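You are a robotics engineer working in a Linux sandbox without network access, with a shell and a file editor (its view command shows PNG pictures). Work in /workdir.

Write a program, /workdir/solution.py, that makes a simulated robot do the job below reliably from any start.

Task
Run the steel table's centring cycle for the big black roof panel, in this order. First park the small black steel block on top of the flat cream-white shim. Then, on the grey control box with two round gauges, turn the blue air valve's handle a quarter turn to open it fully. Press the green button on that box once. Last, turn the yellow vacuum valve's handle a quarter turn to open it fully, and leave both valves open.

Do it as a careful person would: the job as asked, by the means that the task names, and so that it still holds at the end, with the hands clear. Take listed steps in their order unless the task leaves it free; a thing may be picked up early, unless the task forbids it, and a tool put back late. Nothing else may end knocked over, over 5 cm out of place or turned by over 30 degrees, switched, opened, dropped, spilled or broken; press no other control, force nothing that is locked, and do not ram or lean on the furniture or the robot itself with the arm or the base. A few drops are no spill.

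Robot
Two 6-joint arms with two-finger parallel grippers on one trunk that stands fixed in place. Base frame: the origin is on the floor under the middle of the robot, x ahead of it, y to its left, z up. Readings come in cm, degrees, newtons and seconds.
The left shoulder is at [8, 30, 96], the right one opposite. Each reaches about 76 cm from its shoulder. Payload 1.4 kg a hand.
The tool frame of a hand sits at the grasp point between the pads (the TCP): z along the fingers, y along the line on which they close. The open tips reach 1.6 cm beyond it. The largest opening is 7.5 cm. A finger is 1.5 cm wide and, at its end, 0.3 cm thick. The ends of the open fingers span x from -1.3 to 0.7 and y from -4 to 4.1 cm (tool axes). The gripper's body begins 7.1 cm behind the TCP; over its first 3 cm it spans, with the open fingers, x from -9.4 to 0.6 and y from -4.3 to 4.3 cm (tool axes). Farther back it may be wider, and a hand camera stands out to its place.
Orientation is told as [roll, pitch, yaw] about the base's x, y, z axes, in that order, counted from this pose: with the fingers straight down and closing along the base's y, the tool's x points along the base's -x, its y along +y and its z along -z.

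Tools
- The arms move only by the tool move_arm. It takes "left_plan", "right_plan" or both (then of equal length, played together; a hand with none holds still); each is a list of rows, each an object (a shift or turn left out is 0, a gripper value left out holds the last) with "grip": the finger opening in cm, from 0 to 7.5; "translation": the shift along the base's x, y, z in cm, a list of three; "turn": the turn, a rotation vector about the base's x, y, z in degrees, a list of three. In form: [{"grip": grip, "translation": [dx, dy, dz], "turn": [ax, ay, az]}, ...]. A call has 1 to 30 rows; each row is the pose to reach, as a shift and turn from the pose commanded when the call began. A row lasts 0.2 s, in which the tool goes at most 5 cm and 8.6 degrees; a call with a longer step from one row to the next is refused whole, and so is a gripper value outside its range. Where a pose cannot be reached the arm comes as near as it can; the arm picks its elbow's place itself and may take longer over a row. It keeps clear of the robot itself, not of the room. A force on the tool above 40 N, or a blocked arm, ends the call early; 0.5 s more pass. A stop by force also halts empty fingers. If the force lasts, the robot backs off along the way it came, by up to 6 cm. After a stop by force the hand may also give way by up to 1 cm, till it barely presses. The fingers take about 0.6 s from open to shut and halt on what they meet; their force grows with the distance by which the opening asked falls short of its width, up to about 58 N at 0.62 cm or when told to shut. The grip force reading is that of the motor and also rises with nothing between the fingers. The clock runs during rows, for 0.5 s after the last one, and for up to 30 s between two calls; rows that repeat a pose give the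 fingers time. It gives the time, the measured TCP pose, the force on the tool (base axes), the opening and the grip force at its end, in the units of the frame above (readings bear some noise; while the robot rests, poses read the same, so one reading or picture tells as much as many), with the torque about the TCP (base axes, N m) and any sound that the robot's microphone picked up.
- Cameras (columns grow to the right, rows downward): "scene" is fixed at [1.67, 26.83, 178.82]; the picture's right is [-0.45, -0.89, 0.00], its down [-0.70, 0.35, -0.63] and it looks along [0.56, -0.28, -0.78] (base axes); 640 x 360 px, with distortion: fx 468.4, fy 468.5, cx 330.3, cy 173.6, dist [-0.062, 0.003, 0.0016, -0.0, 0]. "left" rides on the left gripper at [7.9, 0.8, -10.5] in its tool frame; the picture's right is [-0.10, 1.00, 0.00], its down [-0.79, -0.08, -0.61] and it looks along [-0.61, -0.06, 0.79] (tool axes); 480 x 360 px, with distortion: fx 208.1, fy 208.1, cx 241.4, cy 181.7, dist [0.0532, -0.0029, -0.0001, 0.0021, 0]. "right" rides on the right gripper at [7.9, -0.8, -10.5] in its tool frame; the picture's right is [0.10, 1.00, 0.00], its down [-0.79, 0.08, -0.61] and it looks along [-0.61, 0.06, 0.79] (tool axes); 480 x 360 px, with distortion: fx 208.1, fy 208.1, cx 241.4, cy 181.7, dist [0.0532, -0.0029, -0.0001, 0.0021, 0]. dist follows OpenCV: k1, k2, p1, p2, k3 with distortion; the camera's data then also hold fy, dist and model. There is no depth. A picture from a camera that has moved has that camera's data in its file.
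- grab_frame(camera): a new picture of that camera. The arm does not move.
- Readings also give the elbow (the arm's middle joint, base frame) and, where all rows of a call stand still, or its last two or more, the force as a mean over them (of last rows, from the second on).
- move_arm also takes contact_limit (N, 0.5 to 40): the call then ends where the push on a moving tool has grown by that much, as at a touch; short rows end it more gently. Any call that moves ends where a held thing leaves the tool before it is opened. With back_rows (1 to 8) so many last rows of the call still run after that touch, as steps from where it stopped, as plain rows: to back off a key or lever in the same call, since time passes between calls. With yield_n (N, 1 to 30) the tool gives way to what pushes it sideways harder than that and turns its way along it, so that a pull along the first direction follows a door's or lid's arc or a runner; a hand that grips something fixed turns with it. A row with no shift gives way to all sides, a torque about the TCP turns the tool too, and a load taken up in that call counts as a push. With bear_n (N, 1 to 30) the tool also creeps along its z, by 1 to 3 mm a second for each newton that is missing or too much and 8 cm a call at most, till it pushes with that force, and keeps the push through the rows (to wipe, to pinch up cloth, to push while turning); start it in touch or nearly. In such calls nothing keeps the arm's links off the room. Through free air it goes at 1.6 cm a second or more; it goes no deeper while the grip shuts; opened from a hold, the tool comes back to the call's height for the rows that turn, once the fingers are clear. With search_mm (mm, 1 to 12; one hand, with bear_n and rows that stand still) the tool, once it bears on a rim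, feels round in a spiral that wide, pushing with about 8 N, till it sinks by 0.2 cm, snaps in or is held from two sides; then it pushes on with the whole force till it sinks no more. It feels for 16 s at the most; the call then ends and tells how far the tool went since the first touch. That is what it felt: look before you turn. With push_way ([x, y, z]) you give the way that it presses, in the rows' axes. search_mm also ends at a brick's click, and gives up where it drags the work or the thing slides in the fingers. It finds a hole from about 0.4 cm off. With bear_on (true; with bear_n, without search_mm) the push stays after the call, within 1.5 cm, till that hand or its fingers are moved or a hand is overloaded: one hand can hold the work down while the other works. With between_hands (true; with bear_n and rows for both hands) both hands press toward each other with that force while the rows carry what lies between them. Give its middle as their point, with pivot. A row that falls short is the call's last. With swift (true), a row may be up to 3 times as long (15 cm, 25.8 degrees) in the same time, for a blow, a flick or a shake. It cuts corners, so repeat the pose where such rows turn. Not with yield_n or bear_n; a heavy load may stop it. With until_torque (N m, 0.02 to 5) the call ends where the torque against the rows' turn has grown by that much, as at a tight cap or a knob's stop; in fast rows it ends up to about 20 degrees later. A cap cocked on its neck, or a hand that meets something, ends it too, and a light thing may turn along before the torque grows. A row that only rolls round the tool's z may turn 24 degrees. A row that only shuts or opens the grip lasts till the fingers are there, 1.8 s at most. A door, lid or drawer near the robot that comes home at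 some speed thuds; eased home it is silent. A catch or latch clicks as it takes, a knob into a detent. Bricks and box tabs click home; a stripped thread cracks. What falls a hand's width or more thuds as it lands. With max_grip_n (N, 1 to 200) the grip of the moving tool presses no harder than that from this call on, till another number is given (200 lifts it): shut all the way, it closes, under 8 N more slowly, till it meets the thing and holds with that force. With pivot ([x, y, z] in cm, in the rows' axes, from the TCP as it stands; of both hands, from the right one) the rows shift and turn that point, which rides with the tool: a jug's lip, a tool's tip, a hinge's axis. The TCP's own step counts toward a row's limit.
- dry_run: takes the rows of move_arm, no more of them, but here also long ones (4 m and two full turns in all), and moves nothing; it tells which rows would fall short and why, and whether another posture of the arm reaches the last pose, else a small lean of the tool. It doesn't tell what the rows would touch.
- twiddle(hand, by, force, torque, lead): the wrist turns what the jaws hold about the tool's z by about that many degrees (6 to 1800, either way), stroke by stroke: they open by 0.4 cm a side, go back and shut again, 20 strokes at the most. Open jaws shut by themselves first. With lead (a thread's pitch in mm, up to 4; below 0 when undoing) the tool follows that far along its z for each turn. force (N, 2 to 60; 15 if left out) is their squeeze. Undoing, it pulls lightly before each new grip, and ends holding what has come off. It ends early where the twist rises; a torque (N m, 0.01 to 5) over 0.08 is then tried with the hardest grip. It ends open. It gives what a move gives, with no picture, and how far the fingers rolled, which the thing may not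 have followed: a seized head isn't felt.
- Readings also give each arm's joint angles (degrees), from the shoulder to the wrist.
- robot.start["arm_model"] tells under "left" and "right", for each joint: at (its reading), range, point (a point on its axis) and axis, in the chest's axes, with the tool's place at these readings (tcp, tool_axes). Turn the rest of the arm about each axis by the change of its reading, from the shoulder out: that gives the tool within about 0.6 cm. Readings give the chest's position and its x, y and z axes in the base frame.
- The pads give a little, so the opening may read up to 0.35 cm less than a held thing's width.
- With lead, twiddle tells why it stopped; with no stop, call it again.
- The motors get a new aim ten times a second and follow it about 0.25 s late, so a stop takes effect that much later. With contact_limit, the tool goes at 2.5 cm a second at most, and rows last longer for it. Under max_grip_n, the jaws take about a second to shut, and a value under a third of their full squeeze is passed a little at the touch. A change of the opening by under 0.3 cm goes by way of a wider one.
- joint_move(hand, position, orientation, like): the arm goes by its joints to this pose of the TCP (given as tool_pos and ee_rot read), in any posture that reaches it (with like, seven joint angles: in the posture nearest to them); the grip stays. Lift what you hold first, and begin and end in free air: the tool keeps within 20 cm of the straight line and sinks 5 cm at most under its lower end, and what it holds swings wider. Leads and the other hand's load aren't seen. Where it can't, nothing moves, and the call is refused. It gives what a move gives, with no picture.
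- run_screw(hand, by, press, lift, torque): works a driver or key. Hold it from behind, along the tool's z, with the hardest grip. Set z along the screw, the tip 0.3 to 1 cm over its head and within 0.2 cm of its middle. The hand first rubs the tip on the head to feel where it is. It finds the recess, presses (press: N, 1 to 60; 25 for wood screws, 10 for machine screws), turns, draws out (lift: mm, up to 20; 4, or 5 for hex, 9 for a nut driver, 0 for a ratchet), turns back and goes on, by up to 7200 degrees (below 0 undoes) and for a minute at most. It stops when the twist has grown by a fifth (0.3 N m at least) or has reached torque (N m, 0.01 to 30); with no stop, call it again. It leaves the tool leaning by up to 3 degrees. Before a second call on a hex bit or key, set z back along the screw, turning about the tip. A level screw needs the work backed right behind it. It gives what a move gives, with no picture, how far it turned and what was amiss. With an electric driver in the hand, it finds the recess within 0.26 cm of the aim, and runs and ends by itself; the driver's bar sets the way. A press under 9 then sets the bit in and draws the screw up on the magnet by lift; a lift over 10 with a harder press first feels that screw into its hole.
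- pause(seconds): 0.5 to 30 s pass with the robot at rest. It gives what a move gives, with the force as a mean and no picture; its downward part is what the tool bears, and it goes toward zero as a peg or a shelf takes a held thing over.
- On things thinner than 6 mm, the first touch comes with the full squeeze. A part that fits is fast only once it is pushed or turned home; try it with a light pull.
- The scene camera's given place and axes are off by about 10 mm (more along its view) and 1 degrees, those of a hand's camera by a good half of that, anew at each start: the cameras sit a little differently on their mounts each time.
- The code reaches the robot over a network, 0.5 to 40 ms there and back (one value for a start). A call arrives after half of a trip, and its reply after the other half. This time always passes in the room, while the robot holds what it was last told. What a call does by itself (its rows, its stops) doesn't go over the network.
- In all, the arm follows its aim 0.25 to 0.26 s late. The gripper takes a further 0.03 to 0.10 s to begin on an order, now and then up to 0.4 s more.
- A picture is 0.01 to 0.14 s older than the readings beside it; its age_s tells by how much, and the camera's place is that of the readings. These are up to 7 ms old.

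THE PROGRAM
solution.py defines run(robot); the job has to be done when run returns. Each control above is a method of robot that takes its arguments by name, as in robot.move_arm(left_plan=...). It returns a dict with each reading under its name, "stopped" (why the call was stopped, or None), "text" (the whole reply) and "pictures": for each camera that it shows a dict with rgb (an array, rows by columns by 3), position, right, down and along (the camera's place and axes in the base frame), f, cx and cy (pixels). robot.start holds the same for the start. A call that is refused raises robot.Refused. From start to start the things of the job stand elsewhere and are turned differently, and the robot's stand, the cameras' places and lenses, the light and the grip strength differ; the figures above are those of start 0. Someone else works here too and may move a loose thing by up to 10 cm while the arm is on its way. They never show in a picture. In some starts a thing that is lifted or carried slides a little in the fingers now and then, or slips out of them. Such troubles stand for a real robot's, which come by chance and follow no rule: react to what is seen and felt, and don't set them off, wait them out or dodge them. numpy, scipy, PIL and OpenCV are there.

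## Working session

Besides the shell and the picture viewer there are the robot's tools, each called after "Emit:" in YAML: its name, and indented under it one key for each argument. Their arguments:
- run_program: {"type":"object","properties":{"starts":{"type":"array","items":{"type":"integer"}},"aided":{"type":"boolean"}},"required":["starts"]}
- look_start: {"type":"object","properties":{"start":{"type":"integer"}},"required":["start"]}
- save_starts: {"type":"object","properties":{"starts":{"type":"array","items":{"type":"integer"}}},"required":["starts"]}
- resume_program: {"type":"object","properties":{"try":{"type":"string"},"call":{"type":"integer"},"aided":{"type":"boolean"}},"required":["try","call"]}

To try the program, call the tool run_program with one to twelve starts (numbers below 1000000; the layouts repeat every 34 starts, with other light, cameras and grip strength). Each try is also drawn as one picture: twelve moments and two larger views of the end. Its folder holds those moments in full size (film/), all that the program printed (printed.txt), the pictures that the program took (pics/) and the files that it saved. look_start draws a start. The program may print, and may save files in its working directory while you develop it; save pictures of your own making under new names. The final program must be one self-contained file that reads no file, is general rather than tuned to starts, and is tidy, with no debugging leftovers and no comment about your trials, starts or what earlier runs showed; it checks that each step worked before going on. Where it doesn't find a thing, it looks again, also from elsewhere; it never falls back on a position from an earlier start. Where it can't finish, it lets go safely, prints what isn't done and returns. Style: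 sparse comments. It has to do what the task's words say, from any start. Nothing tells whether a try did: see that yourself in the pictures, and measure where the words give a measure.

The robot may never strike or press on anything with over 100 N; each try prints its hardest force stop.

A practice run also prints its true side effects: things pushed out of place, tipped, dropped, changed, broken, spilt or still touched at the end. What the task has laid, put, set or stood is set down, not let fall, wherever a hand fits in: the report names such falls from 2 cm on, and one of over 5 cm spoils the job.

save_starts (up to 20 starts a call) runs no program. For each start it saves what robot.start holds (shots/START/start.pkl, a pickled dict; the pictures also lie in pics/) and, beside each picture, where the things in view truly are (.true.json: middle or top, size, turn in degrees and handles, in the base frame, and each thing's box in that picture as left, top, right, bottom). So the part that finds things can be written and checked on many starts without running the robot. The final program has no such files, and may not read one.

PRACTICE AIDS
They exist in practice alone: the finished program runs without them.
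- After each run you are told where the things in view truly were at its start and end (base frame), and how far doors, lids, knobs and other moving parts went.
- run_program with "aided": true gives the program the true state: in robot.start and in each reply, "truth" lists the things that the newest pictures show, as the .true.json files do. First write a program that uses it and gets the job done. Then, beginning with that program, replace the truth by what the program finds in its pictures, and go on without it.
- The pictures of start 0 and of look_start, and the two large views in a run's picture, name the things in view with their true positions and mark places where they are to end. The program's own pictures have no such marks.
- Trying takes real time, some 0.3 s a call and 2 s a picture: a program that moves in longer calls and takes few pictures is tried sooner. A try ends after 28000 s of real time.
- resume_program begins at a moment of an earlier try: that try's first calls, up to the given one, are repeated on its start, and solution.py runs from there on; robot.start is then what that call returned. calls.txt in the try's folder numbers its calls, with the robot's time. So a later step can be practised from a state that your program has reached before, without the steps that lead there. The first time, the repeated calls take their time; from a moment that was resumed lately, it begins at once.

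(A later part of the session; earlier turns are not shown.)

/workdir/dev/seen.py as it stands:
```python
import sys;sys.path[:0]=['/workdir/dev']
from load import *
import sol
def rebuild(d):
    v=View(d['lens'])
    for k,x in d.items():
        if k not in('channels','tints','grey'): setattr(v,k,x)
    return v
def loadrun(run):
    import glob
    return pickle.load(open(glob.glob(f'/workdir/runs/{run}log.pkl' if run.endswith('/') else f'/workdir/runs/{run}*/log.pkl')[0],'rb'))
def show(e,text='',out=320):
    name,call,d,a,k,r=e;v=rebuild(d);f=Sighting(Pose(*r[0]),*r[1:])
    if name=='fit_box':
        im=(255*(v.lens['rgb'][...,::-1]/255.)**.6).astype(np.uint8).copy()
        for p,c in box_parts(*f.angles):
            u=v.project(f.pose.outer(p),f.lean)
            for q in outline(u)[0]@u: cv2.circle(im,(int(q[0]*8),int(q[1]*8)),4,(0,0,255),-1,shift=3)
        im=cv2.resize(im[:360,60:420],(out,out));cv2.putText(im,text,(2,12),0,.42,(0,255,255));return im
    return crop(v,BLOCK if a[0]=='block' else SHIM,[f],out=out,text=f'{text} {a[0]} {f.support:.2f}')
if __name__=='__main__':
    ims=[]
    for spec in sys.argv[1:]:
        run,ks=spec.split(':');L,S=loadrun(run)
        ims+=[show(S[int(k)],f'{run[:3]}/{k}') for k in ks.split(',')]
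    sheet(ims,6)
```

Emit:
run_program:
  starts: [232,235,214,226,234,205,209,220]

```text
start 232: the program ran to its end; ended at 217 s after 105 calls; force stops 0; side effects: none; picture: runs/020_start232/film.png
truly, at the start (base frame, cm): setting block middle [35.2, -50.2, 91.2], turned -176.0 degrees; nylon shim middle [51.5, -38.5, 90.4], turned -160.0 degrees; air valve middle [65.2, -17.8, 98.7], turned to 0.0 degrees (shut 0.0, open 90.0); green centre button middle [59.8, -10.3, 96.9], slid to -0.0 (shut 0.0, open 0.4); vacuum valve middle [58.4, -24.5, 98.7], turned to 0.0 degrees (shut 0.0, open 90.0); brass air union middle [40.0, -47.7, 90.9], turned -45.0 degrees; centring pusher middle [40.6, -72.1, 94.3], slid to 0.0 (shut 0.0, open 4.5)
truly, at the end (base frame, cm): setting block middle [51.4, -38.5, 92.0], turned -160.0 degrees; nylon shim middle [51.6, -38.5, 90.4], turned -160.0 degrees; air valve middle [65.2, -20.4, 98.7], turned to 90.0 degrees (shut 0.0, open 90.0); green centre button middle [59.8, -10.3, 96.9], slid to -0.0 (shut 0.0, open 0.4); vacuum valve middle [58.4, -27.1, 98.7], turned to 90.0 degrees (shut 0.0, open 90.0); brass air union middle [40.0, -47.7, 90.9], turned -45.0 degrees; white feed button middle [52.7, -17.3, 96.9], slid to -0.0 (shut 0.0, open 0.4); red release button middle [56.2, -13.8, 96.9], slid to -0.0 (shut 0.0, open 0.4)
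truly, parts that move: air valve turns from 0 (shut) to 90 (open) degrees: 0 at the start, 0 to 90 on the way, 90 at the end; green centre button slides from 0 (shut) to 4 (open) mm: -0 at the start, -0 to 4 on the way, -0 at the end; vacuum valve turns from 0 (shut) to 90 (open) degrees: 0 at the start, 0 to 90 on the way, 90 at the end; centring pusher slides from 0 (shut) to 45 (open) mm: 0 at the start, 0 to 0 on the way, 0 at the end; white feed button slides from 0 (shut) to 4 (open) mm: -0 at the start, -0 to -0 on the way, -0 at the end; red release button slides from 0 (shut) to 4 (open) mm: -0 at the start, -0 to -0 on the way, -0 at the end; gauge needle turns from 0 (shut) to 270 (open) degrees: 0 at the start, 0 to 180 on the way, 180 at the end; gauge needle turns from 0 (shut) to 270 (open) degrees: 0 at the start, 0 to 180 on the way, 180 at the end
Done: the block is on the shim, the green button was pressed and both valves are open.

start 235: the program ran to its end; ended at 206 s after 98 calls; force stops 0; side effects: none; picture: runs/020_start235/film.png
truly, at the start (base frame, cm): setting block middle [46.2, -39.1, 91.2], turned -133.0 degrees; nylon shim middle [52.9, -42.3, 90.4], turned -49.0 degrees; air valve middle [65.2, -17.8, 98.7], turned to 0.0 degrees (shut 0.0, open 90.0); green centre button middle [59.8, -10.3, 96.9], slid to -0.0 (shut 0.0, open 0.4); vacuum valve middle [58.4, -24.5, 98.7], turned to 0.0 degrees (shut 0.0, open 90.0); centring pusher middle [40.6, -72.1, 94.3], slid to 0.0 (shut 0.0, open 4.5); brass air union middle [57.2, -54.3, 90.9], turned -45.0 degrees
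truly, at the end (base frame, cm): setting block middle [52.5, -42.4, 92.0], turned -73.0 degrees; nylon shim middle [52.9, -42.3, 90.4], turned -49.0 degrees; air valve middle [65.2, -20.4, 98.7], turned to 90.0 degrees (shut 0.0, open 90.0); green centre button middle [59.8, -10.3, 96.9], slid to -0.0 (shut 0.0, open 0.4); vacuum valve middle [58.4, -27.1, 98.7], turned to 90.0 degrees (shut 0.0, open 90.0); white feed button middle [52.7, -17.3, 96.9], slid to -0.0 (shut 0.0, open 0.4); red release button middle [56.2, -13.8, 96.9], slid to -0.0 (shut 0.0, open 0.4); brass air union middle [57.2, -54.3, 90.9], turned -45.0 degrees
truly, parts that move: air valve turns from 0 (shut) to 90 (open) degrees: 0 at the start, 0 to 90 on the way, 90 at the end; green centre button slides from 0 (shut) to 4 (open) mm: -0 at the start, -0 to 4 on the way, -0 at the end; vacuum valve turns from 0 (shut) to 90 (open) degrees: 0 at the start, 0 to 90 on the way, 90 at the end; centring pusher slides from 0 (shut) to 45 (open) mm: 0 at the start, 0 to 0 on the way, 0 at the end; white feed button slides from 0 (shut) to 4 (open) mm: -0 at the start, -0 to -0 on the way, -0 at the end; red release button slides from 0 (shut) to 4 (open) mm: -0 at the start, -0 to -0 on the way, -0 at the end; gauge needle turns from 0 (shut) to 270 (open) degrees: 0 at the start, 0 to 180 on the way, 180 at the end; gauge needle turns from 0 (shut) to 270 (open) degrees: 0 at the start, 0 to 247.5 on the way, 247.5 at the end
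Done: the block is on the shim, the green button was pressed and both valves are open.

start 214: the program ran to its end; ended at 202 s after 103 calls; force stops 0; side effects: none; picture: runs/020_start214/film.png
truly, at the start (base frame, cm): setting block middle [61.6, -16.0, 91.2], turned -161.0 degrees; nylon shim middle [62.5, 8.7, 90.4], turned 72.0 degrees; air valve middle [63.6, 28.5, 98.7], turned to 0.0 degrees (shut 0.0, open 90.0); green centre button middle [54.5, 30.0, 96.9], slid to -0.0 (shut 0.0, open 0.4); vacuum valve middle [63.6, 19.0, 98.7], turned to 0.0 degrees (shut 0.0, open 90.0); red release button middle [54.5, 25.0, 96.9], slid to -0.0 (shut 0.0, open 0.4); white feed button middle [54.5, 20.0, 96.9], slid to -0.0 (shut 0.0, open 0.4); brass air union middle [67.0, -11.0, 90.9], turned 0.0 degrees
truly, at the end (base frame, cm): setting block middle [63.0, 9.2, 92.0], turned -138.0 degrees; nylon shim middle [62.9, 9.0, 90.4], turned 71.0 degrees; air valve middle [65.5, 26.6, 98.7], turned to 90.0 degrees (shut 0.0, open 90.0); green centre button middle [54.5, 30.0, 96.9], slid to -0.0 (shut 0.0, open 0.4); vacuum valve middle [65.5, 17.1, 98.7], turned to 90.0 degrees (shut 0.0, open 90.0); red release button middle [54.5, 25.0, 96.9], slid to -0.0 (shut 0.0, open 0.4); white feed button middle [54.5, 20.0, 96.9], slid to -0.0 (shut 0.0, open 0.4); gauge needle middle [72.7, 28.2, 98.0], turned to 247.5 degrees (shut 0.0, open 270.0); brass air union middle [67.0, -11.0, 90.9], turned 0.0 degrees
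truly, parts that move: air valve turns from 0 (shut) to 90 (open) degrees: 0 at the start, 0 to 90 on the way, 90 at the end; green centre button slides from 0 (shut) to 4 (open) mm: -0 at the start, -0 to 4 on the way, -0 at the end; vacuum valve turns from 0 (shut) to 90 (open) degrees: 0 at the start, 0 to 90 on the way, 90 at the end; red release button slides from 0 (shut) to 4 (open) mm: -0 at the start, -0 to -0 on the way, -0 at the end; white feed button slides from 0 (shut) to 4 (open) mm: -0 at the start, -0 to -0 on the way, -0 at the end; centring pusher slides from 0 (shut) to 45 (open) mm: 0 at the start, 0 to 0 on the way, 0 at the end; gauge needle turns from 0 (shut) to 270 (open) degrees: 0 at the start, 0 to 247.5 on the way, 247.5 at the end; gauge needle turns from 0 (shut) to 270 (open) degrees: 0 at the start, 0 to 247.5 on the way, 247.5 at the end
Done: the block is on the shim, the green button was pressed and both valves are open.

start 226: the program ran to its end; ended at 191 s after 93 calls; force stops 0; side effects: none; picture: runs/020_start226/film.png
truly, at the start (base frame, cm): setting block middle [53.1, 0.4, 91.2], turned 22.0 degrees; nylon shim middle [63.6, 1.7, 90.4], turned 134.0 degrees; air valve middle [58.6, 33.5, 98.7], turned to 0.0 degrees (shut 0.0, open 90.0); green centre button middle [49.5, 35.0, 96.9], slid to -0.0 (shut 0.0, open 0.4); vacuum valve middle [58.6, 24.0, 98.7], turned to 0.0 degrees (shut 0.0, open 90.0); red release button middle [49.5, 30.0, 96.9], slid to -0.0 (shut 0.0, open 0.4); white feed button middle [49.5, 25.0, 96.9], slid to -0.0 (shut 0.0, open 0.4); brass air union middle [62.0, -14.8, 90.9], turned 0.0 degrees; centring pusher middle [79.7, -22.3, 94.3], slid to 0.0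 (shut 0.0, open 4.5)
truly, at the end (base frame, cm): setting block middle [63.6, 1.8, 92.0], turned 26.0 degrees; nylon shim middle [63.6, 1.8, 90.4], turned 134.0 degrees; air valve middle [60.5, 31.6, 98.7], turned to 90.0 degrees (shut 0.0, open 90.0); green centre button middle [49.5, 35.0, 96.9], slid to -0.0 (shut 0.0, open 0.4); vacuum valve middle [60.5, 22.1, 98.7], turned to 90.0 degrees (shut 0.0, open 90.0); red release button middle [49.5, 30.0, 96.9], slid to -0.0 (shut 0.0, open 0.4); white feed button middle [49.5, 25.0, 96.9], slid to -0.0 (shut 0.0, open 0.4); brass air union middle [62.0, -14.8, 90.9], turned 0.0 degrees; gauge needle middle [67.7, 33.2, 98.0], turned to 247.5 degrees (shut 0.0, open 270.0)
truly, parts that move: air valve turns from 0 (shut) to 90 (open) degrees: 0 at the start, 0 to 90 on the way, 90 at the end; green centre button slides from 0 (shut) to 4 (open) mm: -0 at the start, -0 to 4 on the way, -0 at the end; vacuum valve turns from 0 (shut) to 90 (open) degrees: 0 at the start, 0 to 90 on the way, 90 at the end; red release button slides from 0 (shut) to 4 (open) mm: -0 at the start, -0 to -0 on the way, -0 at the end; white feed button slides from 0 (shut) to 4 (open) mm: -0 at the start, -0 to -0 on the way, -0 at the end; centring pusher slides from 0 (shut) to 45 (open) mm: 0 at the start, 0 to 0 on the way, 0 at the end; gauge needle turns from 0 (shut) to 270 (open) degrees: 0 at the start, 0 to 180 on the way, 180 at the end; gauge needle turns from 0 (shut) to 270 (open) degrees: 0 at the start, 0 to 247.5 on the way, 247.5 at the end
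Done: the block is on the shim, the green button was pressed and both valves are open.

start 234: the program ran to its end; ended at 267 s after 119 calls; force stops 0; side effects: none; picture: runs/020_start234/film.png
truly, at the start (base frame, cm): setting block middle [65.6, 0.1, 91.2], turned 176.0 degrees; nylon shim middle [57.5, 0.4, 90.4], turned -97.0 degrees; air valve middle [63.6, 23.5, 98.7], turned to 0.0 degrees (shut 0.0, open 90.0); green centre button middle [54.5, 25.0, 96.9], slid to -0.0 (shut 0.0, open 0.4); vacuum valve middle [63.6, 14.0, 98.7], turned to 0.0 degrees (shut 0.0, open 90.0); red release button middle [54.5, 20.0, 96.9], slid to -0.0 (shut 0.0, open 0.4); white feed button middle [54.5, 15.0, 96.9], slid to -0.0 (shut 0.0, open 0.4); brass air union middle [63.3, -8.0, 90.9], turned 0.0 degrees
truly, at the end (base frame, cm): setting block middle [58.4, 0.1, 92.0], turned -96.0 degrees; nylon shim middle [57.6, 0.4, 90.4], turned -97.0 degrees; air valve middle [65.5, 21.6, 98.7], turned to 90.0 degrees (shut 0.0, open 90.0); green centre button middle [54.5, 25.0, 96.9], slid to -0.0 (shut 0.0, open 0.4); vacuum valve middle [65.5, 12.1, 98.7], turned to 90.0 degrees (shut 0.0, open 90.0); red release button middle [54.5, 20.0, 96.9], slid to -0.0 (shut 0.0, open 0.4); white feed button middle [54.5, 15.0, 96.9], slid to -0.0 (shut 0.0, open 0.4); brass air union middle [63.3, -8.0, 90.9], turned 0.0 degrees; gauge needle middle [72.7, 23.2, 98.0], turned to 247.5 degrees (shut 0.0, open 270.0)
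truly, parts that move: air valve turns from 0 (shut) to 90 (open) degrees: 0 at the start, 0 to 90 on the way, 90 at the end; green centre button slides from 0 (shut) to 4 (open) mm: -0 at the start, -0 to 4 on the way, -0 at the end; vacuum valve turns from 0 (shut) to 90 (open) degrees: 0 at the start, 0 to 90 on the way, 90 at the end; red release button slides from 0 (shut) to 4 (open) mm: -0 at the start, -0 to -0 on the way, -0 at the end; white feed button slides from 0 (shut) to 4 (open) mm: -0 at the start, -0 to -0 on the way, -0 at the end; centring pusher slides from 0 (shut) to 45 (open) mm: 0 at the start, 0 to 0 on the way, 0 at the end; gauge needle turns from 0 (shut) to 270 (open) degrees: 0 at the start, 0 to 247.5 on the way, 247.5 at the end; gauge needle turns from 0 (shut) to 270 (open) degrees: 0 at the start, 0 to 0 on the way, 0 at the end
Done: the block is on the shim, the green button was pressed and both valves are open.

start 205: the program ran to its end; ended at 185 s after 91 calls; force stops 0; side effects: none; picture: runs/020_start205/film.png
truly, at the start (base frame, cm): setting block middle [57.3, -17.5, 91.2], turned 36.0 degrees; nylon shim middle [56.3, -4.3, 90.4], turned 40.0 degrees; air valve middle [58.6, 23.5, 98.7], turned to 0.0 degrees (shut 0.0, open 90.0); green centre button middle [49.5, 25.0, 96.9], slid to -0.0 (shut 0.0, open 0.4); vacuum valve middle [58.6, 14.0, 98.7], turned to 0.0 degrees (shut 0.0, open 90.0); red release button middle [49.5, 20.0, 96.9], slid to -0.0 (shut 0.0, open 0.4); white feed button middle [49.5, 15.0, 96.9], slid to -0.0 (shut 0.0, open 0.4); centring pusher middle [79.7, -32.3, 94.3], slid to 0.0 (shut 0.0, open 4.5); gauge needle middle [67.4, 13.6, 98.0], turned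 to 0.0 degrees (shut 0.0, open 270.0); brass air union middle [74.7, -8.0, 90.9], turned 0.0 degrees
truly, at the end (base frame, cm): setting block middle [56.3, -4.1, 92.0], turned 39.0 degrees; nylon shim middle [56.4, -4.3, 90.4], turned 40.0 degrees; air valve middle [60.5, 21.6, 98.7], turned to 90.0 degrees (shut 0.0, open 90.0); green centre button middle [49.5, 25.0, 96.9], slid to -0.0 (shut 0.0, open 0.4); vacuum valve middle [60.5, 12.1, 98.7], turned to 90.0 degrees (shut 0.0, open 90.0); red release button middle [49.5, 20.0, 96.9], slid to -0.0 (shut 0.0, open 0.4); white feed button middle [49.5, 15.0, 96.9], slid to -0.0 (shut 0.0, open 0.4); gauge needle middle [67.7, 23.2, 98.0], turned to 247.5 degrees (shut 0.0, open 270.0); gauge needle middle [68.6, 12.4, 98.0], turned to 180.0 degrees (shut 0.0, open 270.0)
truly, parts that move: air valve turns from 0 (shut) to 90 (open) degrees: 0 at the start, 0 to 90 on the way, 90 at the end; green centre button slides from 0 (shut) to 4 (open) mm: -0 at the start, -0 to 4 on the way, -0 at the end; vacuum valve turns from 0 (shut) to 90 (open) degrees: 0 at the start, 0 to 90 on the way, 90 at the end; red release button slides from 0 (shut) to 4 (open) mm: -0 at the start, -0 to -0 on the way, -0 at the end; white feed button slides from 0 (shut) to 4 (open) mm: -0 at the start, -0 to -0 on the way, -0 at the end; centring pusher slides from 0 (shut) to 45 (open) mm: 0 at the start, 0 to 0 on the way, 0 at the end; gauge needle turns from 0 (shut) to 270 (open) degrees: 0 at the start, 0 to 0 on the way, 0 at the end; gauge needle turns from 0 (shut) to 270 (open) degrees: 0 at the start, 0 to 247.5 on the way, 247.5 at the end
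Done: the block is on the shim, the green button was pressed and both valves are open.

start 209: the program ran to its end; ended at 201 s after 95 calls; force stops 0; side effects: none; picture: runs/020_start209/film.png
truly, at the start (base frame, cm): setting block middle [54.4, -20.5, 91.2], turned 124.0 degrees; nylon shim middle [64.8, -6.7, 90.4], turned -175.0 degrees; air valve middle [58.6, 23.5, 98.7], turned to 0.0 degrees (shut 0.0, open 90.0); green centre button middle [49.5, 25.0, 96.9], slid to -0.0 (shut 0.0, open 0.4); vacuum valve middle [58.6, 14.0, 98.7], turned to 0.0 degrees (shut 0.0, open 90.0); red release button middle [49.5, 20.0, 96.9], slid to -0.0 (shut 0.0, open 0.4); brass air union middle [62.0, -23.6, 90.9], turned 0.0 degrees; white feed button middle [49.5, 15.0, 96.9], slid to -0.0 (shut 0.0, open 0.4); gauge needle middle [67.4, 24.6, 98.0], turned to 0.0 degrees (shut 0.0, open 270.0); centring pusher middle [79.7, -32.3, 94.3], slid to 0.0 (shut 0.0, open 4.5)
truly, at the end (base frame, cm): setting block middle [65.3, -6.3, 92.0], turned 122.0 degrees; nylon shim middle [64.9, -6.7, 90.4], turned -175.0 degrees; air valve middle [60.5, 21.6, 98.7], turned to 90.0 degrees (shut 0.0, open 90.0); green centre button middle [49.5, 25.0, 96.9], slid to -0.0 (shut 0.0, open 0.4); vacuum valve middle [60.5, 12.1, 98.7], turned to 90.0 degrees (shut 0.0, open 90.0); red release button middle [49.5, 20.0, 96.9], slid to -0.0 (shut 0.0, open 0.4); white feed button middle [49.5, 15.0, 96.9], slid to -0.0 (shut 0.0, open 0.4); brass air union middle [62.0, -23.6, 90.9], turned 0.0 degrees; gauge needle middle [67.7, 23.2, 98.0], turned to 247.5 degrees (shut 0.0, open 270.0)
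truly, parts that move: air valve turns from 0 (shut) to 90 (open) degrees: 0 at the start, 0 to 90 on the way, 90 at the end; green centre button slides from 0 (shut) to 4 (open) mm: -0 at the start, -0 to 4 on the way, -0 at the end; vacuum valve turns from 0 (shut) to 90 (open) degrees: 0 at the start, 0 to 90 on the way, 90 at the end; red release button slides from 0 (shut) to 4 (open) mm: -0 at the start, -0 to -0 on the way, -0 at the end; white feed button slides from 0 (shut) to 4 (open) mm: -0 at the start, -0 to -0 on the way, -0 at the end; gauge needle turns from 0 (shut) to 270 (open) degrees: 0 at the start, 0 to 247.5 on the way, 247.5 at the end; centring pusher slides from 0 (shut) to 45 (open) mm: 0 at the start, 0 to 0 on the way, 0 at the end; gauge needle turns from 0 (shut) to 270 (open) degrees: 0 at the start, 0 to 180 on the way, 180 at the end
Done: the block is on the shim, the green button was pressed and both valves are open.

start 220: the program ran to its end; ended at 206 s after 98 calls; force stops 0; side effects: none; picture: runs/020_start220/film.png
truly, at the start (base frame, cm): setting block middle [48.2, -14.6, 91.2], turned 29.0 degrees; nylon shim middle [59.9, -5.2, 90.4], turned 122.0 degrees; air valve middle [58.6, 23.5, 98.7], turned to 0.0 degrees (shut 0.0, open 90.0); green centre button middle [49.5, 25.0, 96.9], slid to -0.0 (shut 0.0, open 0.4); vacuum valve middle [58.6, 14.0, 98.7], turned to 0.0 degrees (shut 0.0, open 90.0); red release button middle [49.5, 20.0, 96.9], slid to -0.0 (shut 0.0, open 0.4); white feed button middle [49.5, 15.0, 96.9], slid to -0.0 (shut 0.0, open 0.4); brass air union middle [62.0, -12.6, 90.9], turned 0.0 degrees; centring pusher middle [79.7, -32.3, 94.3], slid to 0.0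 (shut 0.0, open 4.5)
truly, at the end (base frame, cm): setting block middle [59.9, -4.6, 92.0], turned -6.0 degrees; nylon shim middle [60.0, -5.3, 90.4], turned 122.0 degrees; air valve middle [60.5, 21.6, 98.7], turned to 90.0 degrees (shut 0.0, open 90.0); green centre button middle [49.5, 25.0, 96.9], slid to -0.0 (shut 0.0, open 0.4); vacuum valve middle [60.5, 12.1, 98.7], turned to 90.0 degrees (shut 0.0, open 90.0); red release button middle [49.5, 20.0, 96.9], slid to -0.0 (shut 0.0, open 0.4); white feed button middle [49.5, 15.0, 96.9], slid to -0.0 (shut 0.0, open 0.4); gauge needle middle [67.7, 23.2, 98.0], turned to 247.5 degrees (shut 0.0, open 270.0); brass air union middle [62.0, -12.6, 90.9], turned 0.0 degrees
truly, parts that move: air valve turns from 0 (shut) to 90 (open) degrees: 0 at the start, 0 to 90 on the way, 90 at the end; green centre button slides from 0 (shut) to 4 (open) mm: -0 at the start, -0 to 4 on the way, -0 at the end; vacuum valve turns from 0 (shut) to 90 (open) degrees: 0 at the start, 0 to 90 on the way, 90 at the end; red release button slides from 0 (shut) to 4 (open) mm: -0 at the start, -0 to -0 on the way, -0 at the end; white feed button slides from 0 (shut) to 4 (open) mm: -0 at the start, -0 to -0 on the way, -0 at the end; centring pusher slides from 0 (shut) to 45 (open) mm: 0 at the start, 0 to 0 on the way, 0 at the end; gauge needle turns from 0 (shut) to 270 (open) degrees: 0 at the start, 0 to 247.5 on the way, 247.5 at the end; gauge needle turns from 0 (shut) to 270 (open) degrees: 0 at the start, 0 to 247.5 on the way, 247.5 at the end
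Done: the block is on the shim, the green button was pressed and both valves are open.
```

```bash
cd /workdir && python3 dev/sum.py 020; python3 dev/clear.py 020; ls runs/020_start232 runs/020_start232/film; grep -n -i "click\|sound" runs/020_start205/calls.txt | head
```

```text
020_205 r0/40 r0/40 inspT(0.2,0.2) B[.78 .76 .58 .72] S[.69 .45] push[T, T] F16 ang click#62
020_209 r90/47 inspT(0.5,0.4) B[.73 .69 .65 .60] S[.76 .61] push[T, T] F18 ang click#65
020_214 r0/50 inspT(0.5,0.1) B[.61 .57 .65 .81] S[.62 .54] push[T, T] F16 ang click#73
020_220 r0/44 inspT(0.5,-0.4) B[.72 .71 .65 .61] S[.74 .55] push[T, T] F15 ang click#65
020_226 l0/47 r0/50 r0/50 inspT(0.1,-0.1) B[.63 .56 .68 .70] S[.68 .42] push[T, T] F15 ang click#64
020_232 r0/30 inspT(0.0,0.0) B[.70 .66 .60 .61 .64] S[.53 .28] push[T, T] F22 ang click#67
020_234 r0/50 l90/47 l90/47 inspT(0.9,-0.9),T(0.9,-0.9),T(0.9,-0.9),T(-0.2,-0.7) B[.54 .52 .44 .73 .77 .67] S[.68 .51 .59 .48 .69 .58] push[T, T] F17 ang click#89
020_235 r90/30 inspT(0.2,0.3) B[.71 .64 .68 .64] S[.77 .41] push[T, T] F15 ang click#64
start205 l red2.7 white2.5 green2.6 top0.5 camtop4.0 push z 7.0-7.7 press [ 0.   0.1 -0.2] last ang [91. 90.] min sup 0.73
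start209 l red2.7 white2.3 green2.5 top0.7 camtop3.0 push z 7.5-8.0 press [ 0.1  0.1 -0.2] last ang [91. 89.] min sup 0.68
start214 l red2.5 white2.3 green2.3 top0.4 camtop2.3 push z 6.9-7.6 press [ 0.   0.  -0.2] last ang [91. 89.] min sup 0.75
start220 l red2.7 white2.2 green2.5 top0.4 camtop3.3 push z 6.6-7.7 press [-0.   0.  -0.2] last ang [91. 89.] min sup 0.75
start226 l red2.8 white2.7 green2.5 top0.7 camtop4.5 push z 7.2-7.8 press [ 0.  -0.1 -0.1] last ang [90. 89.] min sup 0.76
start232 r red1.5 white1.8 green3.0 top-0.1 camtop0.7 push z 6.1-8.6 press [ 0.2  0.8 -0.2] last ang [90. 91.] min sup 0.77
start234 l red2.5 white2.2 green2.3 top0.5 camtop2.3 push z 6.7-7.8 press [ 0.1  0.  -0.2] last ang [90. 88.] min sup 0.66
start235 r red1.7 white1.1 green2.5 top0.1 camtop1.9 push z 6.3-7.9 press [ 0.4  0.5 -0.1] last ang [91. 91.] min sup 0.86
runs/020_start232:
calls.txt
film
film.png
log.pkl
pics
printed.txt
solution.py
trace.txt

runs/020_start232/film:
00_0s.png
01_27s.png
02_43s.png
03_69s.png
04_81s.png
05_97s.png
06_115s.png
07_132s.png
08_148s.png
09_181s.png
10_202s.png
11_217s.png
```

View /workdir/runs/020_start205/film.png

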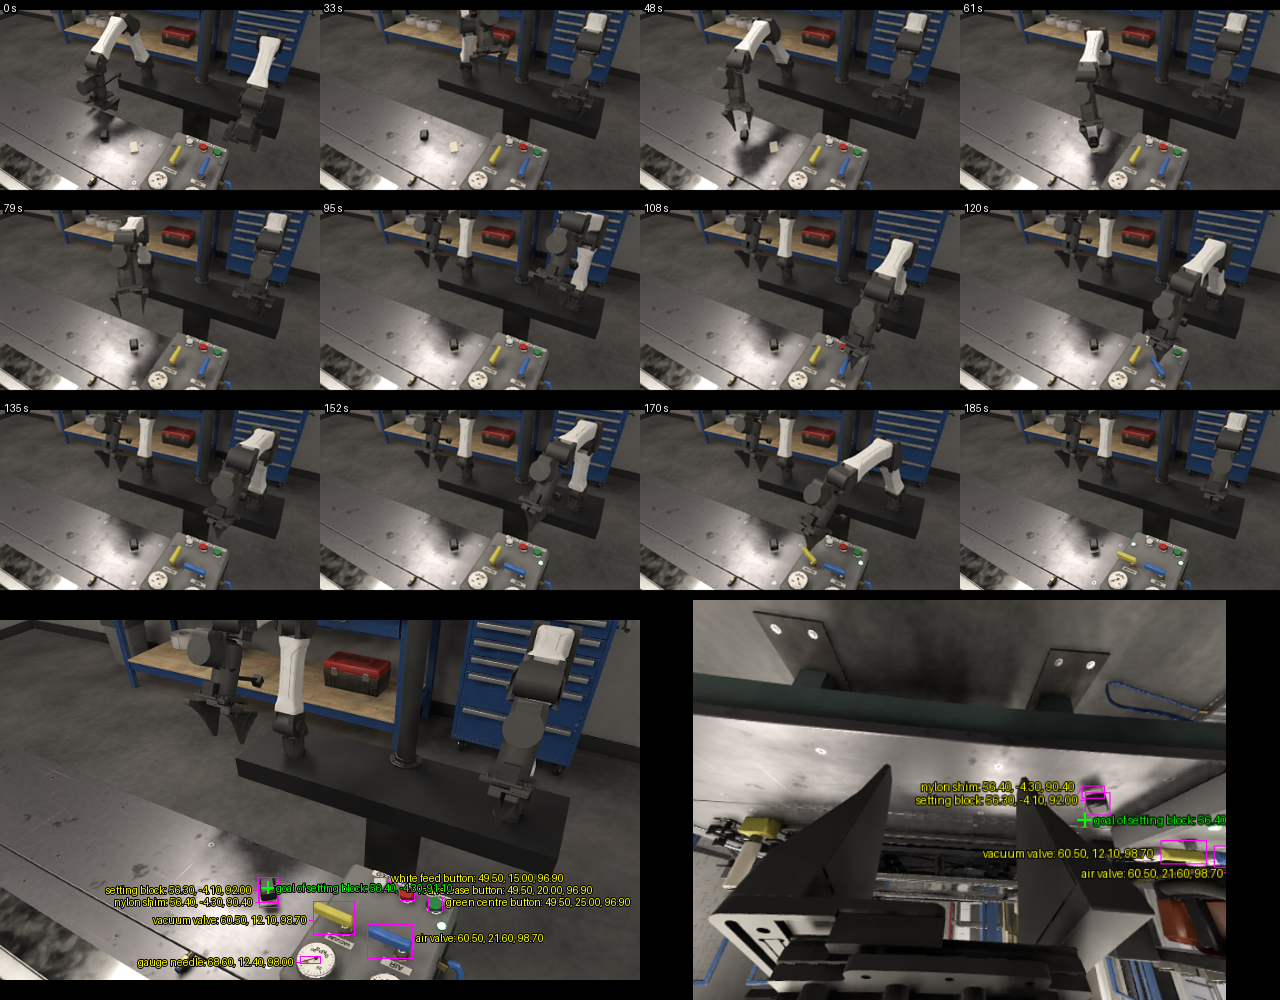

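```bash
cd /workdir && cat dev/spy.py; ls runs | head -100 | tr '\n' ' '; ls runs/020_start205/pics | tr '\n' ' '
```

```text
import pickle as _pickle, time as _time, traceback as _tb
_LOG=[];_TXT=[];_SEEN=[];_TRUTH={}
def _say(*a): _TXT.append(' '.join(str(x) for x in a))
class _Spy:
    def __init__(s, robot):
        s._r = robot; s.start = robot.start; s.Refused = robot.Refused; _LOG.append(('start', {}, robot.start))
    def __getattr__(s, name):
        def call(**kw):
            r = getattr(s._r, name)(**kw)
            _LOG.append((name, kw, dict(r)))
            for t in r.get('truth',[]):
                k=t['name']+str(t.get('pivot','')) if 'needle' in t['name'] else t['name']
                val=t['now'] if 'now' in t else (t['centre'],t['yaw'],t.get('tilt'))
                if _TRUTH.get(k)!=val: _say('      TRUTH',k,val);_TRUTH[k]=val
            return r
        return call
def _wrap(cls,name,show):
    f=getattr(cls,name)
    def g(self,*a,**k):
        if cls is Job and name not in('check_hold','plan','sight_block'): _say('>',name,*[getattr(x,'side',None) or getattr(x,'name','') for x in a])
        try: r=f(self,*a,**k)
        except Trouble as e: _say('! ',name,e);raise
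        if show: _say(show(self,r,*a))
        return r
    setattr(cls,name,g)
_wrap(Arm,'move',lambda s,r,*a:f"   #{len(_LOG)-1} {s.side[0]} t{s.reply['clock']:.0f} pos{s.tcp} lag{s.aim-s.tcp} rot{turn_vector(s.aim_axes@s.axes.T).round(1)} sl{s.posture(s.aim,s.aim_axes).slack:.1f} o{s.opening} F{s.reply[s.side+'_force']} {s.reply.get('heard') or ''}")
for _n in 'survey pick carry set_down recover push_handle press_button'.split(): _wrap(Job,_n,lambda s,r,*a,_n=_n:f'< {_n} {r}')
_wrap(Job,'plan',lambda s,r:f'< plan {r[0].side} {r[1:]} clutter {[o.place for o in s.clutter]}')
_wrap(Job,'check_hold',lambda s,r,*a:f'< hold {a[1].foot} -> {r.foot}')
_wrap(Job,'sight_block',lambda s,r,*a:f"< {'inspect' if s.miss_on_shim()<3 else 'sight'} {r} miss {s.miss_on_shim():.2f} {s.poses['shim'].inner(s.poses['block'].place)}")
def _see(name):
    f=globals()[name]
    def g(view,*a,**k):
        r=f(view,*a,**k)
        v=copy.copy(view);v.channels=v.tints=v.grey=None;v.hidden=view.hidden.copy()
        _SEEN.append((name,len(_LOG)-1,dict(v.__dict__),[tuple(x) if isinstance(x,Pose) else getattr(x,'name',x) for x in a],k,(tuple(r.pose),r.lean,r.angles,r.support)))
        _say('     see',len(_SEEN)-1,getattr(a[0],'name','box'),r.pose.place,f'{r.pose.yaw:.1f}','lean',r.lean,r.angles,np.round(r.support,2))
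        return r
    globals()[name]=g
_see('sight_near');_see('sight_again');_see('fit_box')
_run = run
def run(robot):
    np.set_printoptions(precision=2, suppress=True, linewidth=250, legacy='1.25')
    try:
        _run(_Spy(robot))
    except Exception:
        print(_tb.format_exc()[-900:])
    finally:
        _pickle.dump((_LOG,_SEEN), open('log.pkl', 'wb'));open('trace.txt','w').write('\n'.join(_TXT)+'\n')
002_start1 004_start0 005_start0 006_start0 006_start3 006_start9 007_start0 008_start0 009_start10 009_start13 009_start27 009_start28 009_start30 009_start31 011_start10 011_start13 011_start27 011_start28 011_start30 011_start31 012_start10 012_start13 012_start30 012_start36 013_start103 013_start105 013_start106 013_start107 013_start108 013_start109 013_start110 013_start111 014_start110 014_start113 014_start114 014_start116 014_start117 014_start118 014_start119 014_start120 015_start121 015_start122 015_start123 015_start124 015_start125 015_start126 016_start62 016_start65 016_start96 016_start99 017_start34 017_start59 017_start60 017_start61 017_start63 017_start66 017_start67 017_start69 018_start70 018_start71 018_start72 018_start73 018_start74 018_start75 018_start76 018_start77 019_start78 019_start79 019_start80 019_start81 019_start82 019_start83 019_start84 019_start85 020_start205 020_start209 020_start214 020_start220 020_start226 020_start232 020_start234 020_start235 000_left.json 000_left.png 000_right.json 000_right.png 000_scene.json 000_scene.png 003_scene.json 003_scene.png 006_right.json 006_right.png 010_right.json 010_right.png 013_right.json 013_right.png 016_right.json 016_right.png 020_right.json 020_right.png 028_right.json 028_right.png 032_scene.json 032_scene.png 035_left.json 035_left.png 038_left.json 038_left.png 041_left.json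 041_left.png 068_left.json 068_left.png 072_left.json 072_left.png 074_left.json 074_left.png 083_left.json 083_left.png 086_left.json 086_left.png 109_left.json 109_left.png 
```

```bash
cd /workdir && grep -H "TRUTH.*pusher" runs/01[346]*/trace.txt | head -20; python3 - <<'E'
import cv2,numpy as np,glob
for f in sorted(glob.glob('runs/020_start205/pics/*_left.png')): print(f)
ims=[cv2.imread(f'runs/020_start205/pics/{n}_left.png') for n in ('038','068','072','074','083','109')]
cv2.imwrite('v/a.png',np.vstack([np.hstack(ims[:3]),np.hstack(ims[3:])]))
E
sed -n '/press_button/,$p' runs/020_start205/trace.txt | cut -c1-200 | head -40
```

```text
runs/013_start103/trace.txt:      TRUTH centring pusher 0.0
runs/013_start105/trace.txt:      TRUTH centring pusher 0.0
runs/013_start106/trace.txt:      TRUTH centring pusher 0.0
runs/013_start107/trace.txt:      TRUTH centring pusher 0.0
runs/013_start108/trace.txt:      TRUTH centring pusher 0.0
runs/013_start109/trace.txt:      TRUTH centring pusher 0.0
runs/013_start110/trace.txt:      TRUTH centring pusher 0.0
runs/013_start111/trace.txt:      TRUTH centring pusher 0.0
runs/014_start110/trace.txt:      TRUTH centring pusher 0.0
runs/014_start113/trace.txt:      TRUTH centring pusher 0.0
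runs/014_start114/trace.txt:      TRUTH centring pusher 0.0
runs/014_start116/trace.txt:      TRUTH centring pusher 0.0
runs/014_start117/trace.txt:      TRUTH centring pusher 0.0
runs/014_start118/trace.txt:      TRUTH centring pusher 0.0
runs/014_start119/trace.txt:      TRUTH centring pusher 0.0
runs/014_start120/trace.txt:      TRUTH centring pusher 0.0
runs/016_start62/trace.txt:      TRUTH centring pusher 0.0
runs/016_start65/trace.txt:      TRUTH centring pusher 0.0
runs/016_start96/trace.txt:      TRUTH centring pusher 0.0
runs/016_start99/trace.txt:      TRUTH centring pusher 0.0
runs/020_start205/pics/000_left.png
runs/020_start205/pics/035_left.png
runs/020_start205/pics/038_left.png
runs/020_start205/pics/041_left.png
runs/020_start205/pics/068_left.png
runs/020_start205/pics/072_left.png
runs/020_start205/pics/074_left.png
runs/020_start205/pics/083_left.png
runs/020_start205/pics/086_left.png
runs/020_start205/pics/109_left.png
> press_button
   #56 l t135 pos[ 49.04  24.21 105.16] lag[ 0.23  0.24 -0.16] rot[0.1 0.5 0.4] sl5.3 o0.0 F[-6.3, -0.5, -4.1] 
   #57 l t136 pos[ 49.13  24.24 103.47] lag[0.14 0.21 0.06] rot[ 0.  -0.3  0.4] sl6.3 o0.0 F[3.4, -0.6, 2.2] 
     see 30 box [60.8  23.36 90.82] 0.5 lean [ 0.05  4.88 -0.39] [89.74  0.46] [0.08 0.91 0.95 0.98 0.24 0.65 0.96 0.96 0.96]
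   #59 l t139 pos[ 49.66  24.92 100.52] lag[-0.02  0.09  0.32] rot[-0.  -0.5  0. ] sl7.9 o0.0 F[2.9, -1.4, 1.4] 
     see 31 box [60.79 23.36 90.9 ] 0.5 lean [-0.17  4.91 -0.41] [90.   0.7] [0.   0.93 0.9  0.96 0.   0.46 0.94 0.93 0.95]
   #61 l t141 pos[ 49.56  24.91 100.44] lag[-0.09 -0.    0.4 ] rot[-0.1 -0.7 -0. ] sl8.1 o0.0 F[5.3, -0.7, 1.7] 
   #62 l t144 pos[49.46 24.92 99.44] lag[ 0.01 -0.01 -1.37] rot[ 0.1  1.2 -0. ] sl9.8 o0.0 F[2.4, -0.7, 7.5] click
   #63 l t145 pos[ 49.33  24.79 103.72] lag[ 0.16  0.02 -0.05] rot[ 0.1  0.3 -0.3] sl6.1 o0.0 F[-7.9, 1.9, -5.0] 
< press_button None
   #65 l t151 pos[ 49.3   24.81 105.24] lag[ 0.19  0.   -0.24] rot[ 0.1  0.5 -0.3] sl5.2 o0.0 F[-5.2, 1.1, -2.2] 
   #66 l t152 pos[ 48.03  20.85 106.51] lag[ 0.01 -0.09  0.39] rot[-0.  -0.8 -0.2] sl9.5 o0.0 F[0.9, 0.8, 0.5] 
     see 32 box [60.57 22.94 91.29] 0.5 lean [ 0.19  4.96 -0.51] [91.31  0.86] [0.83 0.93 0.96 0.97 0.72 0.64 0.89 0.94 0.96]
> push_handle left vacuum valve
   #68 l t155 pos[ 55.87  16.31 105.4 ] lag[-0.08 -0.25 -0.4 ] rot[ 0.4  0.7 -0.7] sl5.4 o0.0 F[-6.3, 2.6, -5.2] 
   #69 l t156 pos[ 55.92  16.27 104.9 ] lag[-0.13 -0.21 -0.58] rot[ 0.3  0.6 -0.7] sl5.8 o0.0 F[2.5, 0.6, 2.0] 
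     see 33 box [60.28 23.04 91.52] 0.4 lean [1.12 4.75 0.17] [91.05  0.68] [0.63 0.95 0.   0.   0.59 0.6  0.   0.   0.  ]
   #71 l t159 pos[ 55.42  16.05 103.59] lag[-0.05 -0.1   0.73] rot[-0.1 -1.1 -0.3] sl6.1 o0.0 F[6.6, -1.1, 2.4] 
   #72 l t161 pos[ 55.49  16.03 100.52] lag[-0.05  0.03  0.57] rot[-0.1 -0.8 -0.3] sl8.5 o0.0 F[9.0, -4.2, 3.8] 
   #73 l t162 pos[ 55.14  15.41 100.43] lag[-0.12 -0.1   0.55] rot[ 0.  -0.4 -0.1] sl8.6 o0.0 F[1.9, 0.9, -0.9] 
   #74 l t163 pos[ 54.83  14.74 100.47] lag[-0.06 -0.25  0.46] rot[-0.1 -0.4  0.2] sl8.5 o0.0 F[-2.3, 2.5, -2.9] 
   #75 l t164 pos[ 54.75  14.63 100.51] lag[ 0.06 -1.01  0.34] rot[-1.2 -0.2 -1.2] sl8.2 o0.0 F[-5.7, 4.3, -2.7] 
   #76 l t164 pos[ 54.77  14.53 100.53] lag[ 0.15 -1.79  0.22] rot[-2.5 -0.6 -2.5] sl8.1 o0.0 F[-5.8, 5.8, -2.3] 
   #77 l t166 pos[ 54.74  14.29 100.47] lag[ 0.29 -2.43  0.16] rot[-3.4 -1.1 -3.3] sl8.2 o0.0 F[-4.5, 4.9, 1.4] 
   #78 l t166 pos[ 54.75  13.48 100.53] lag[ 0.45 -2.49  0.02] rot[-3.4 -1.2 -3.1] sl8.1 o0.0 F[-3.3, 4.4, 1.8] 
   #79 l t167 pos[ 55.06  12.08 100.49] lag[ 0.51 -1.9  -0.06] rot[-2.9 -1.  -2.1] sl7.8 o0.0 F[-8.2, 5.4, -2.0] 
   #80 l t169 pos[ 55.63  11.13 100.51] lag[ 0.7  -1.5  -0.17] rot[-1.9 -0.9 -1. ] sl6.9 o0.0 F[-6.6, 5.6, -1.3] 
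   #81 l t170 pos[ 56.4   10.39 100.49] lag[ 0.88 -1.03 -0.26] rot[-1.5 -1.3 -0.2] sl5.9 o0.0 F[-7.2, 4.5, 0.1] 
   #82 l t172 pos[ 57.2    9.98 100.45] lag[ 1.12 -0.56 -0.31] rot[-0.7 -1.6  0.3] sl5.2 o0.0 F[-14.0, 6.4, -1.9] 
   #83 l t173 pos[ 57.89   9.99 100.48] lag[ 1.18 -0.24 -0.4 ] rot[ 0.1 -1.7  0.4] sl4.7 o0.0 F[-8.2, 3.9, 0.1] 
   #84 l t174 pos[ 58.4    9.95 100.46] lag[ 1.33  0.06 -0.47] rot[ 0.3 -1.9  0.6] sl4.3 o0.0 F[-10.6, 2.9, -0.6] 
   #85 l t175 pos[ 58.47  10.01 100.46] lag[ 1.87  0.32 -0.54] rot[ 0.3 -2.6  0.8] sl4.0 o0.0 F[-7.2, 2.3, 2.7] 
   #86 l t176 pos[ 58.52  10.06 100.43] lag[ 2.43  0.53 -0.58] rot[ 0.1 -3.8  1.4] sl3.9 o0.0 F[-12.7, 2.7, 1.3] 
   #87 l t178 pos[57.19 10.46 99.82] lag[-0.08  0.12  0.54] rot[-0.3 -0.6  0.3] sl5.7 o0.0 F[9.0, -4.1, 2.4] 
   #88 l t180 pos[ 57.02  10.45 105.14] lag[ 0.09  0.13 -0.28] rot[0.2 0.5 0.3] sl3.1 o0.0 F[-6.2, 3.2, -3.6] 
< push_handle True
   #89 l t181 pos[ 47.8   20.41 107.38] lag[-0.26  0.1   0.14] rot[ 0.  -0.2 -0.3] sl9.3 o0.0 F[3.9, -1.8, 2.6] 
     see 34 box [60.56 23.19 91.29] 0.5 lean [ 0.61  4.88 -0.48] [91.21 89.52] [0.79 0.84 0.94 0.96 0.75 0.65 0.92 0.92 0.95]
> recover
< recover None
```

View /workdir/v/a.png

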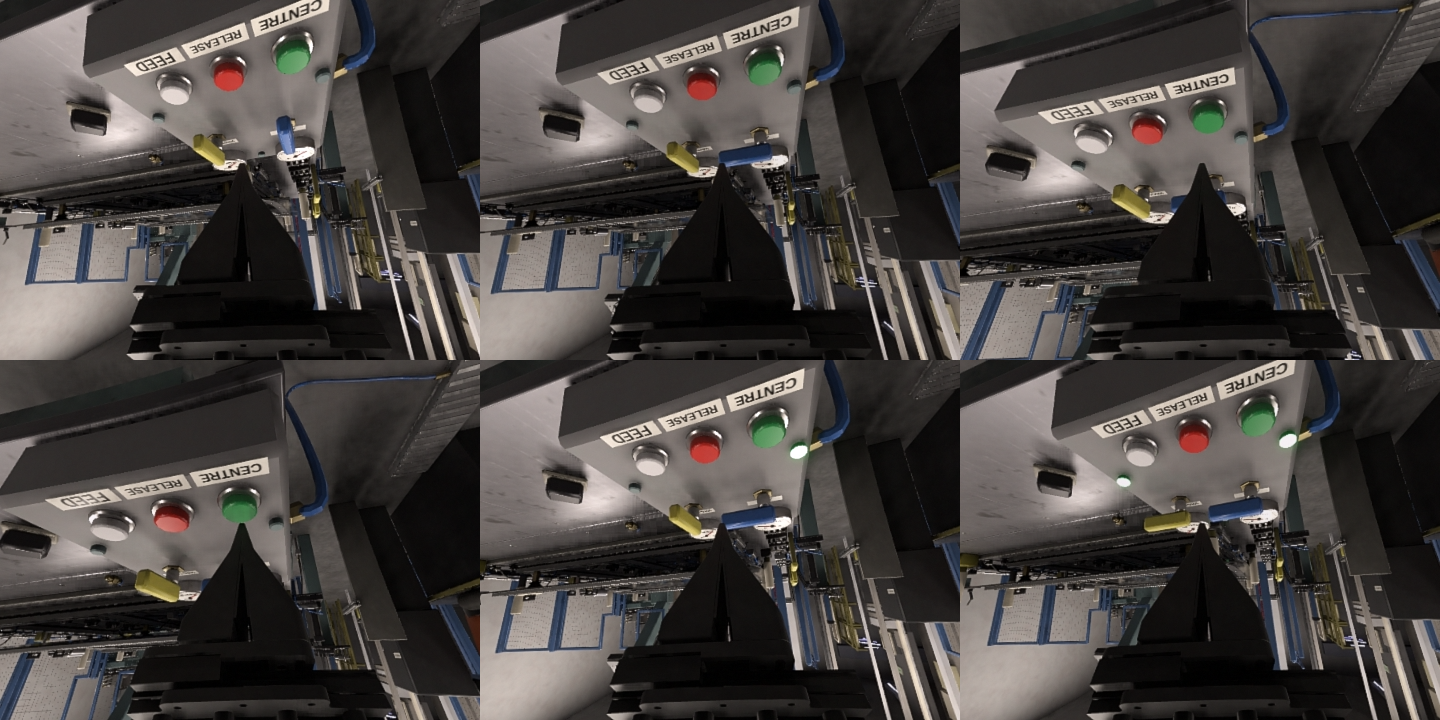

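```bash
cd /workdir && python3 - <<'E'
import cv2,numpy as np,glob
fs=sorted(glob.glob('runs/020_start205/film/*.png'))
print(fs)
a,b=cv2.imread(fs[5]),cv2.imread(fs[-1])
d=np.clip(cv2.absdiff(a,b).astype(int)*4,0,255).astype(np.uint8)
cv2.imwrite('v/a.png',np.vstack([np.hstack([a,b]),np.hstack([d,d*0])]))
E
grep -l pusher shots/1/pics/*.true.json shots/1/*.true.json 2>/dev/null
```

```text
['runs/020_start205/film/00_0s.png', 'runs/020_start205/film/01_33s.png', 'runs/020_start205/film/02_48s.png', 'runs/020_start205/film/03_61s.png', 'runs/020_start205/film/04_79s.png', 'runs/020_start205/film/05_95s.png', 'runs/020_start205/film/06_108s.png', 'runs/020_start205/film/07_120s.png', 'runs/020_start205/film/08_135s.png', 'runs/020_start205/film/09_152s.png', 'runs/020_start205/film/10_170s.png', 'runs/020_start205/film/11_185s.png']
shots/1/pics/000_left.true.json
shots/1/pics/000_right.true.json
shots/1/pics/000_scene.true.json
```

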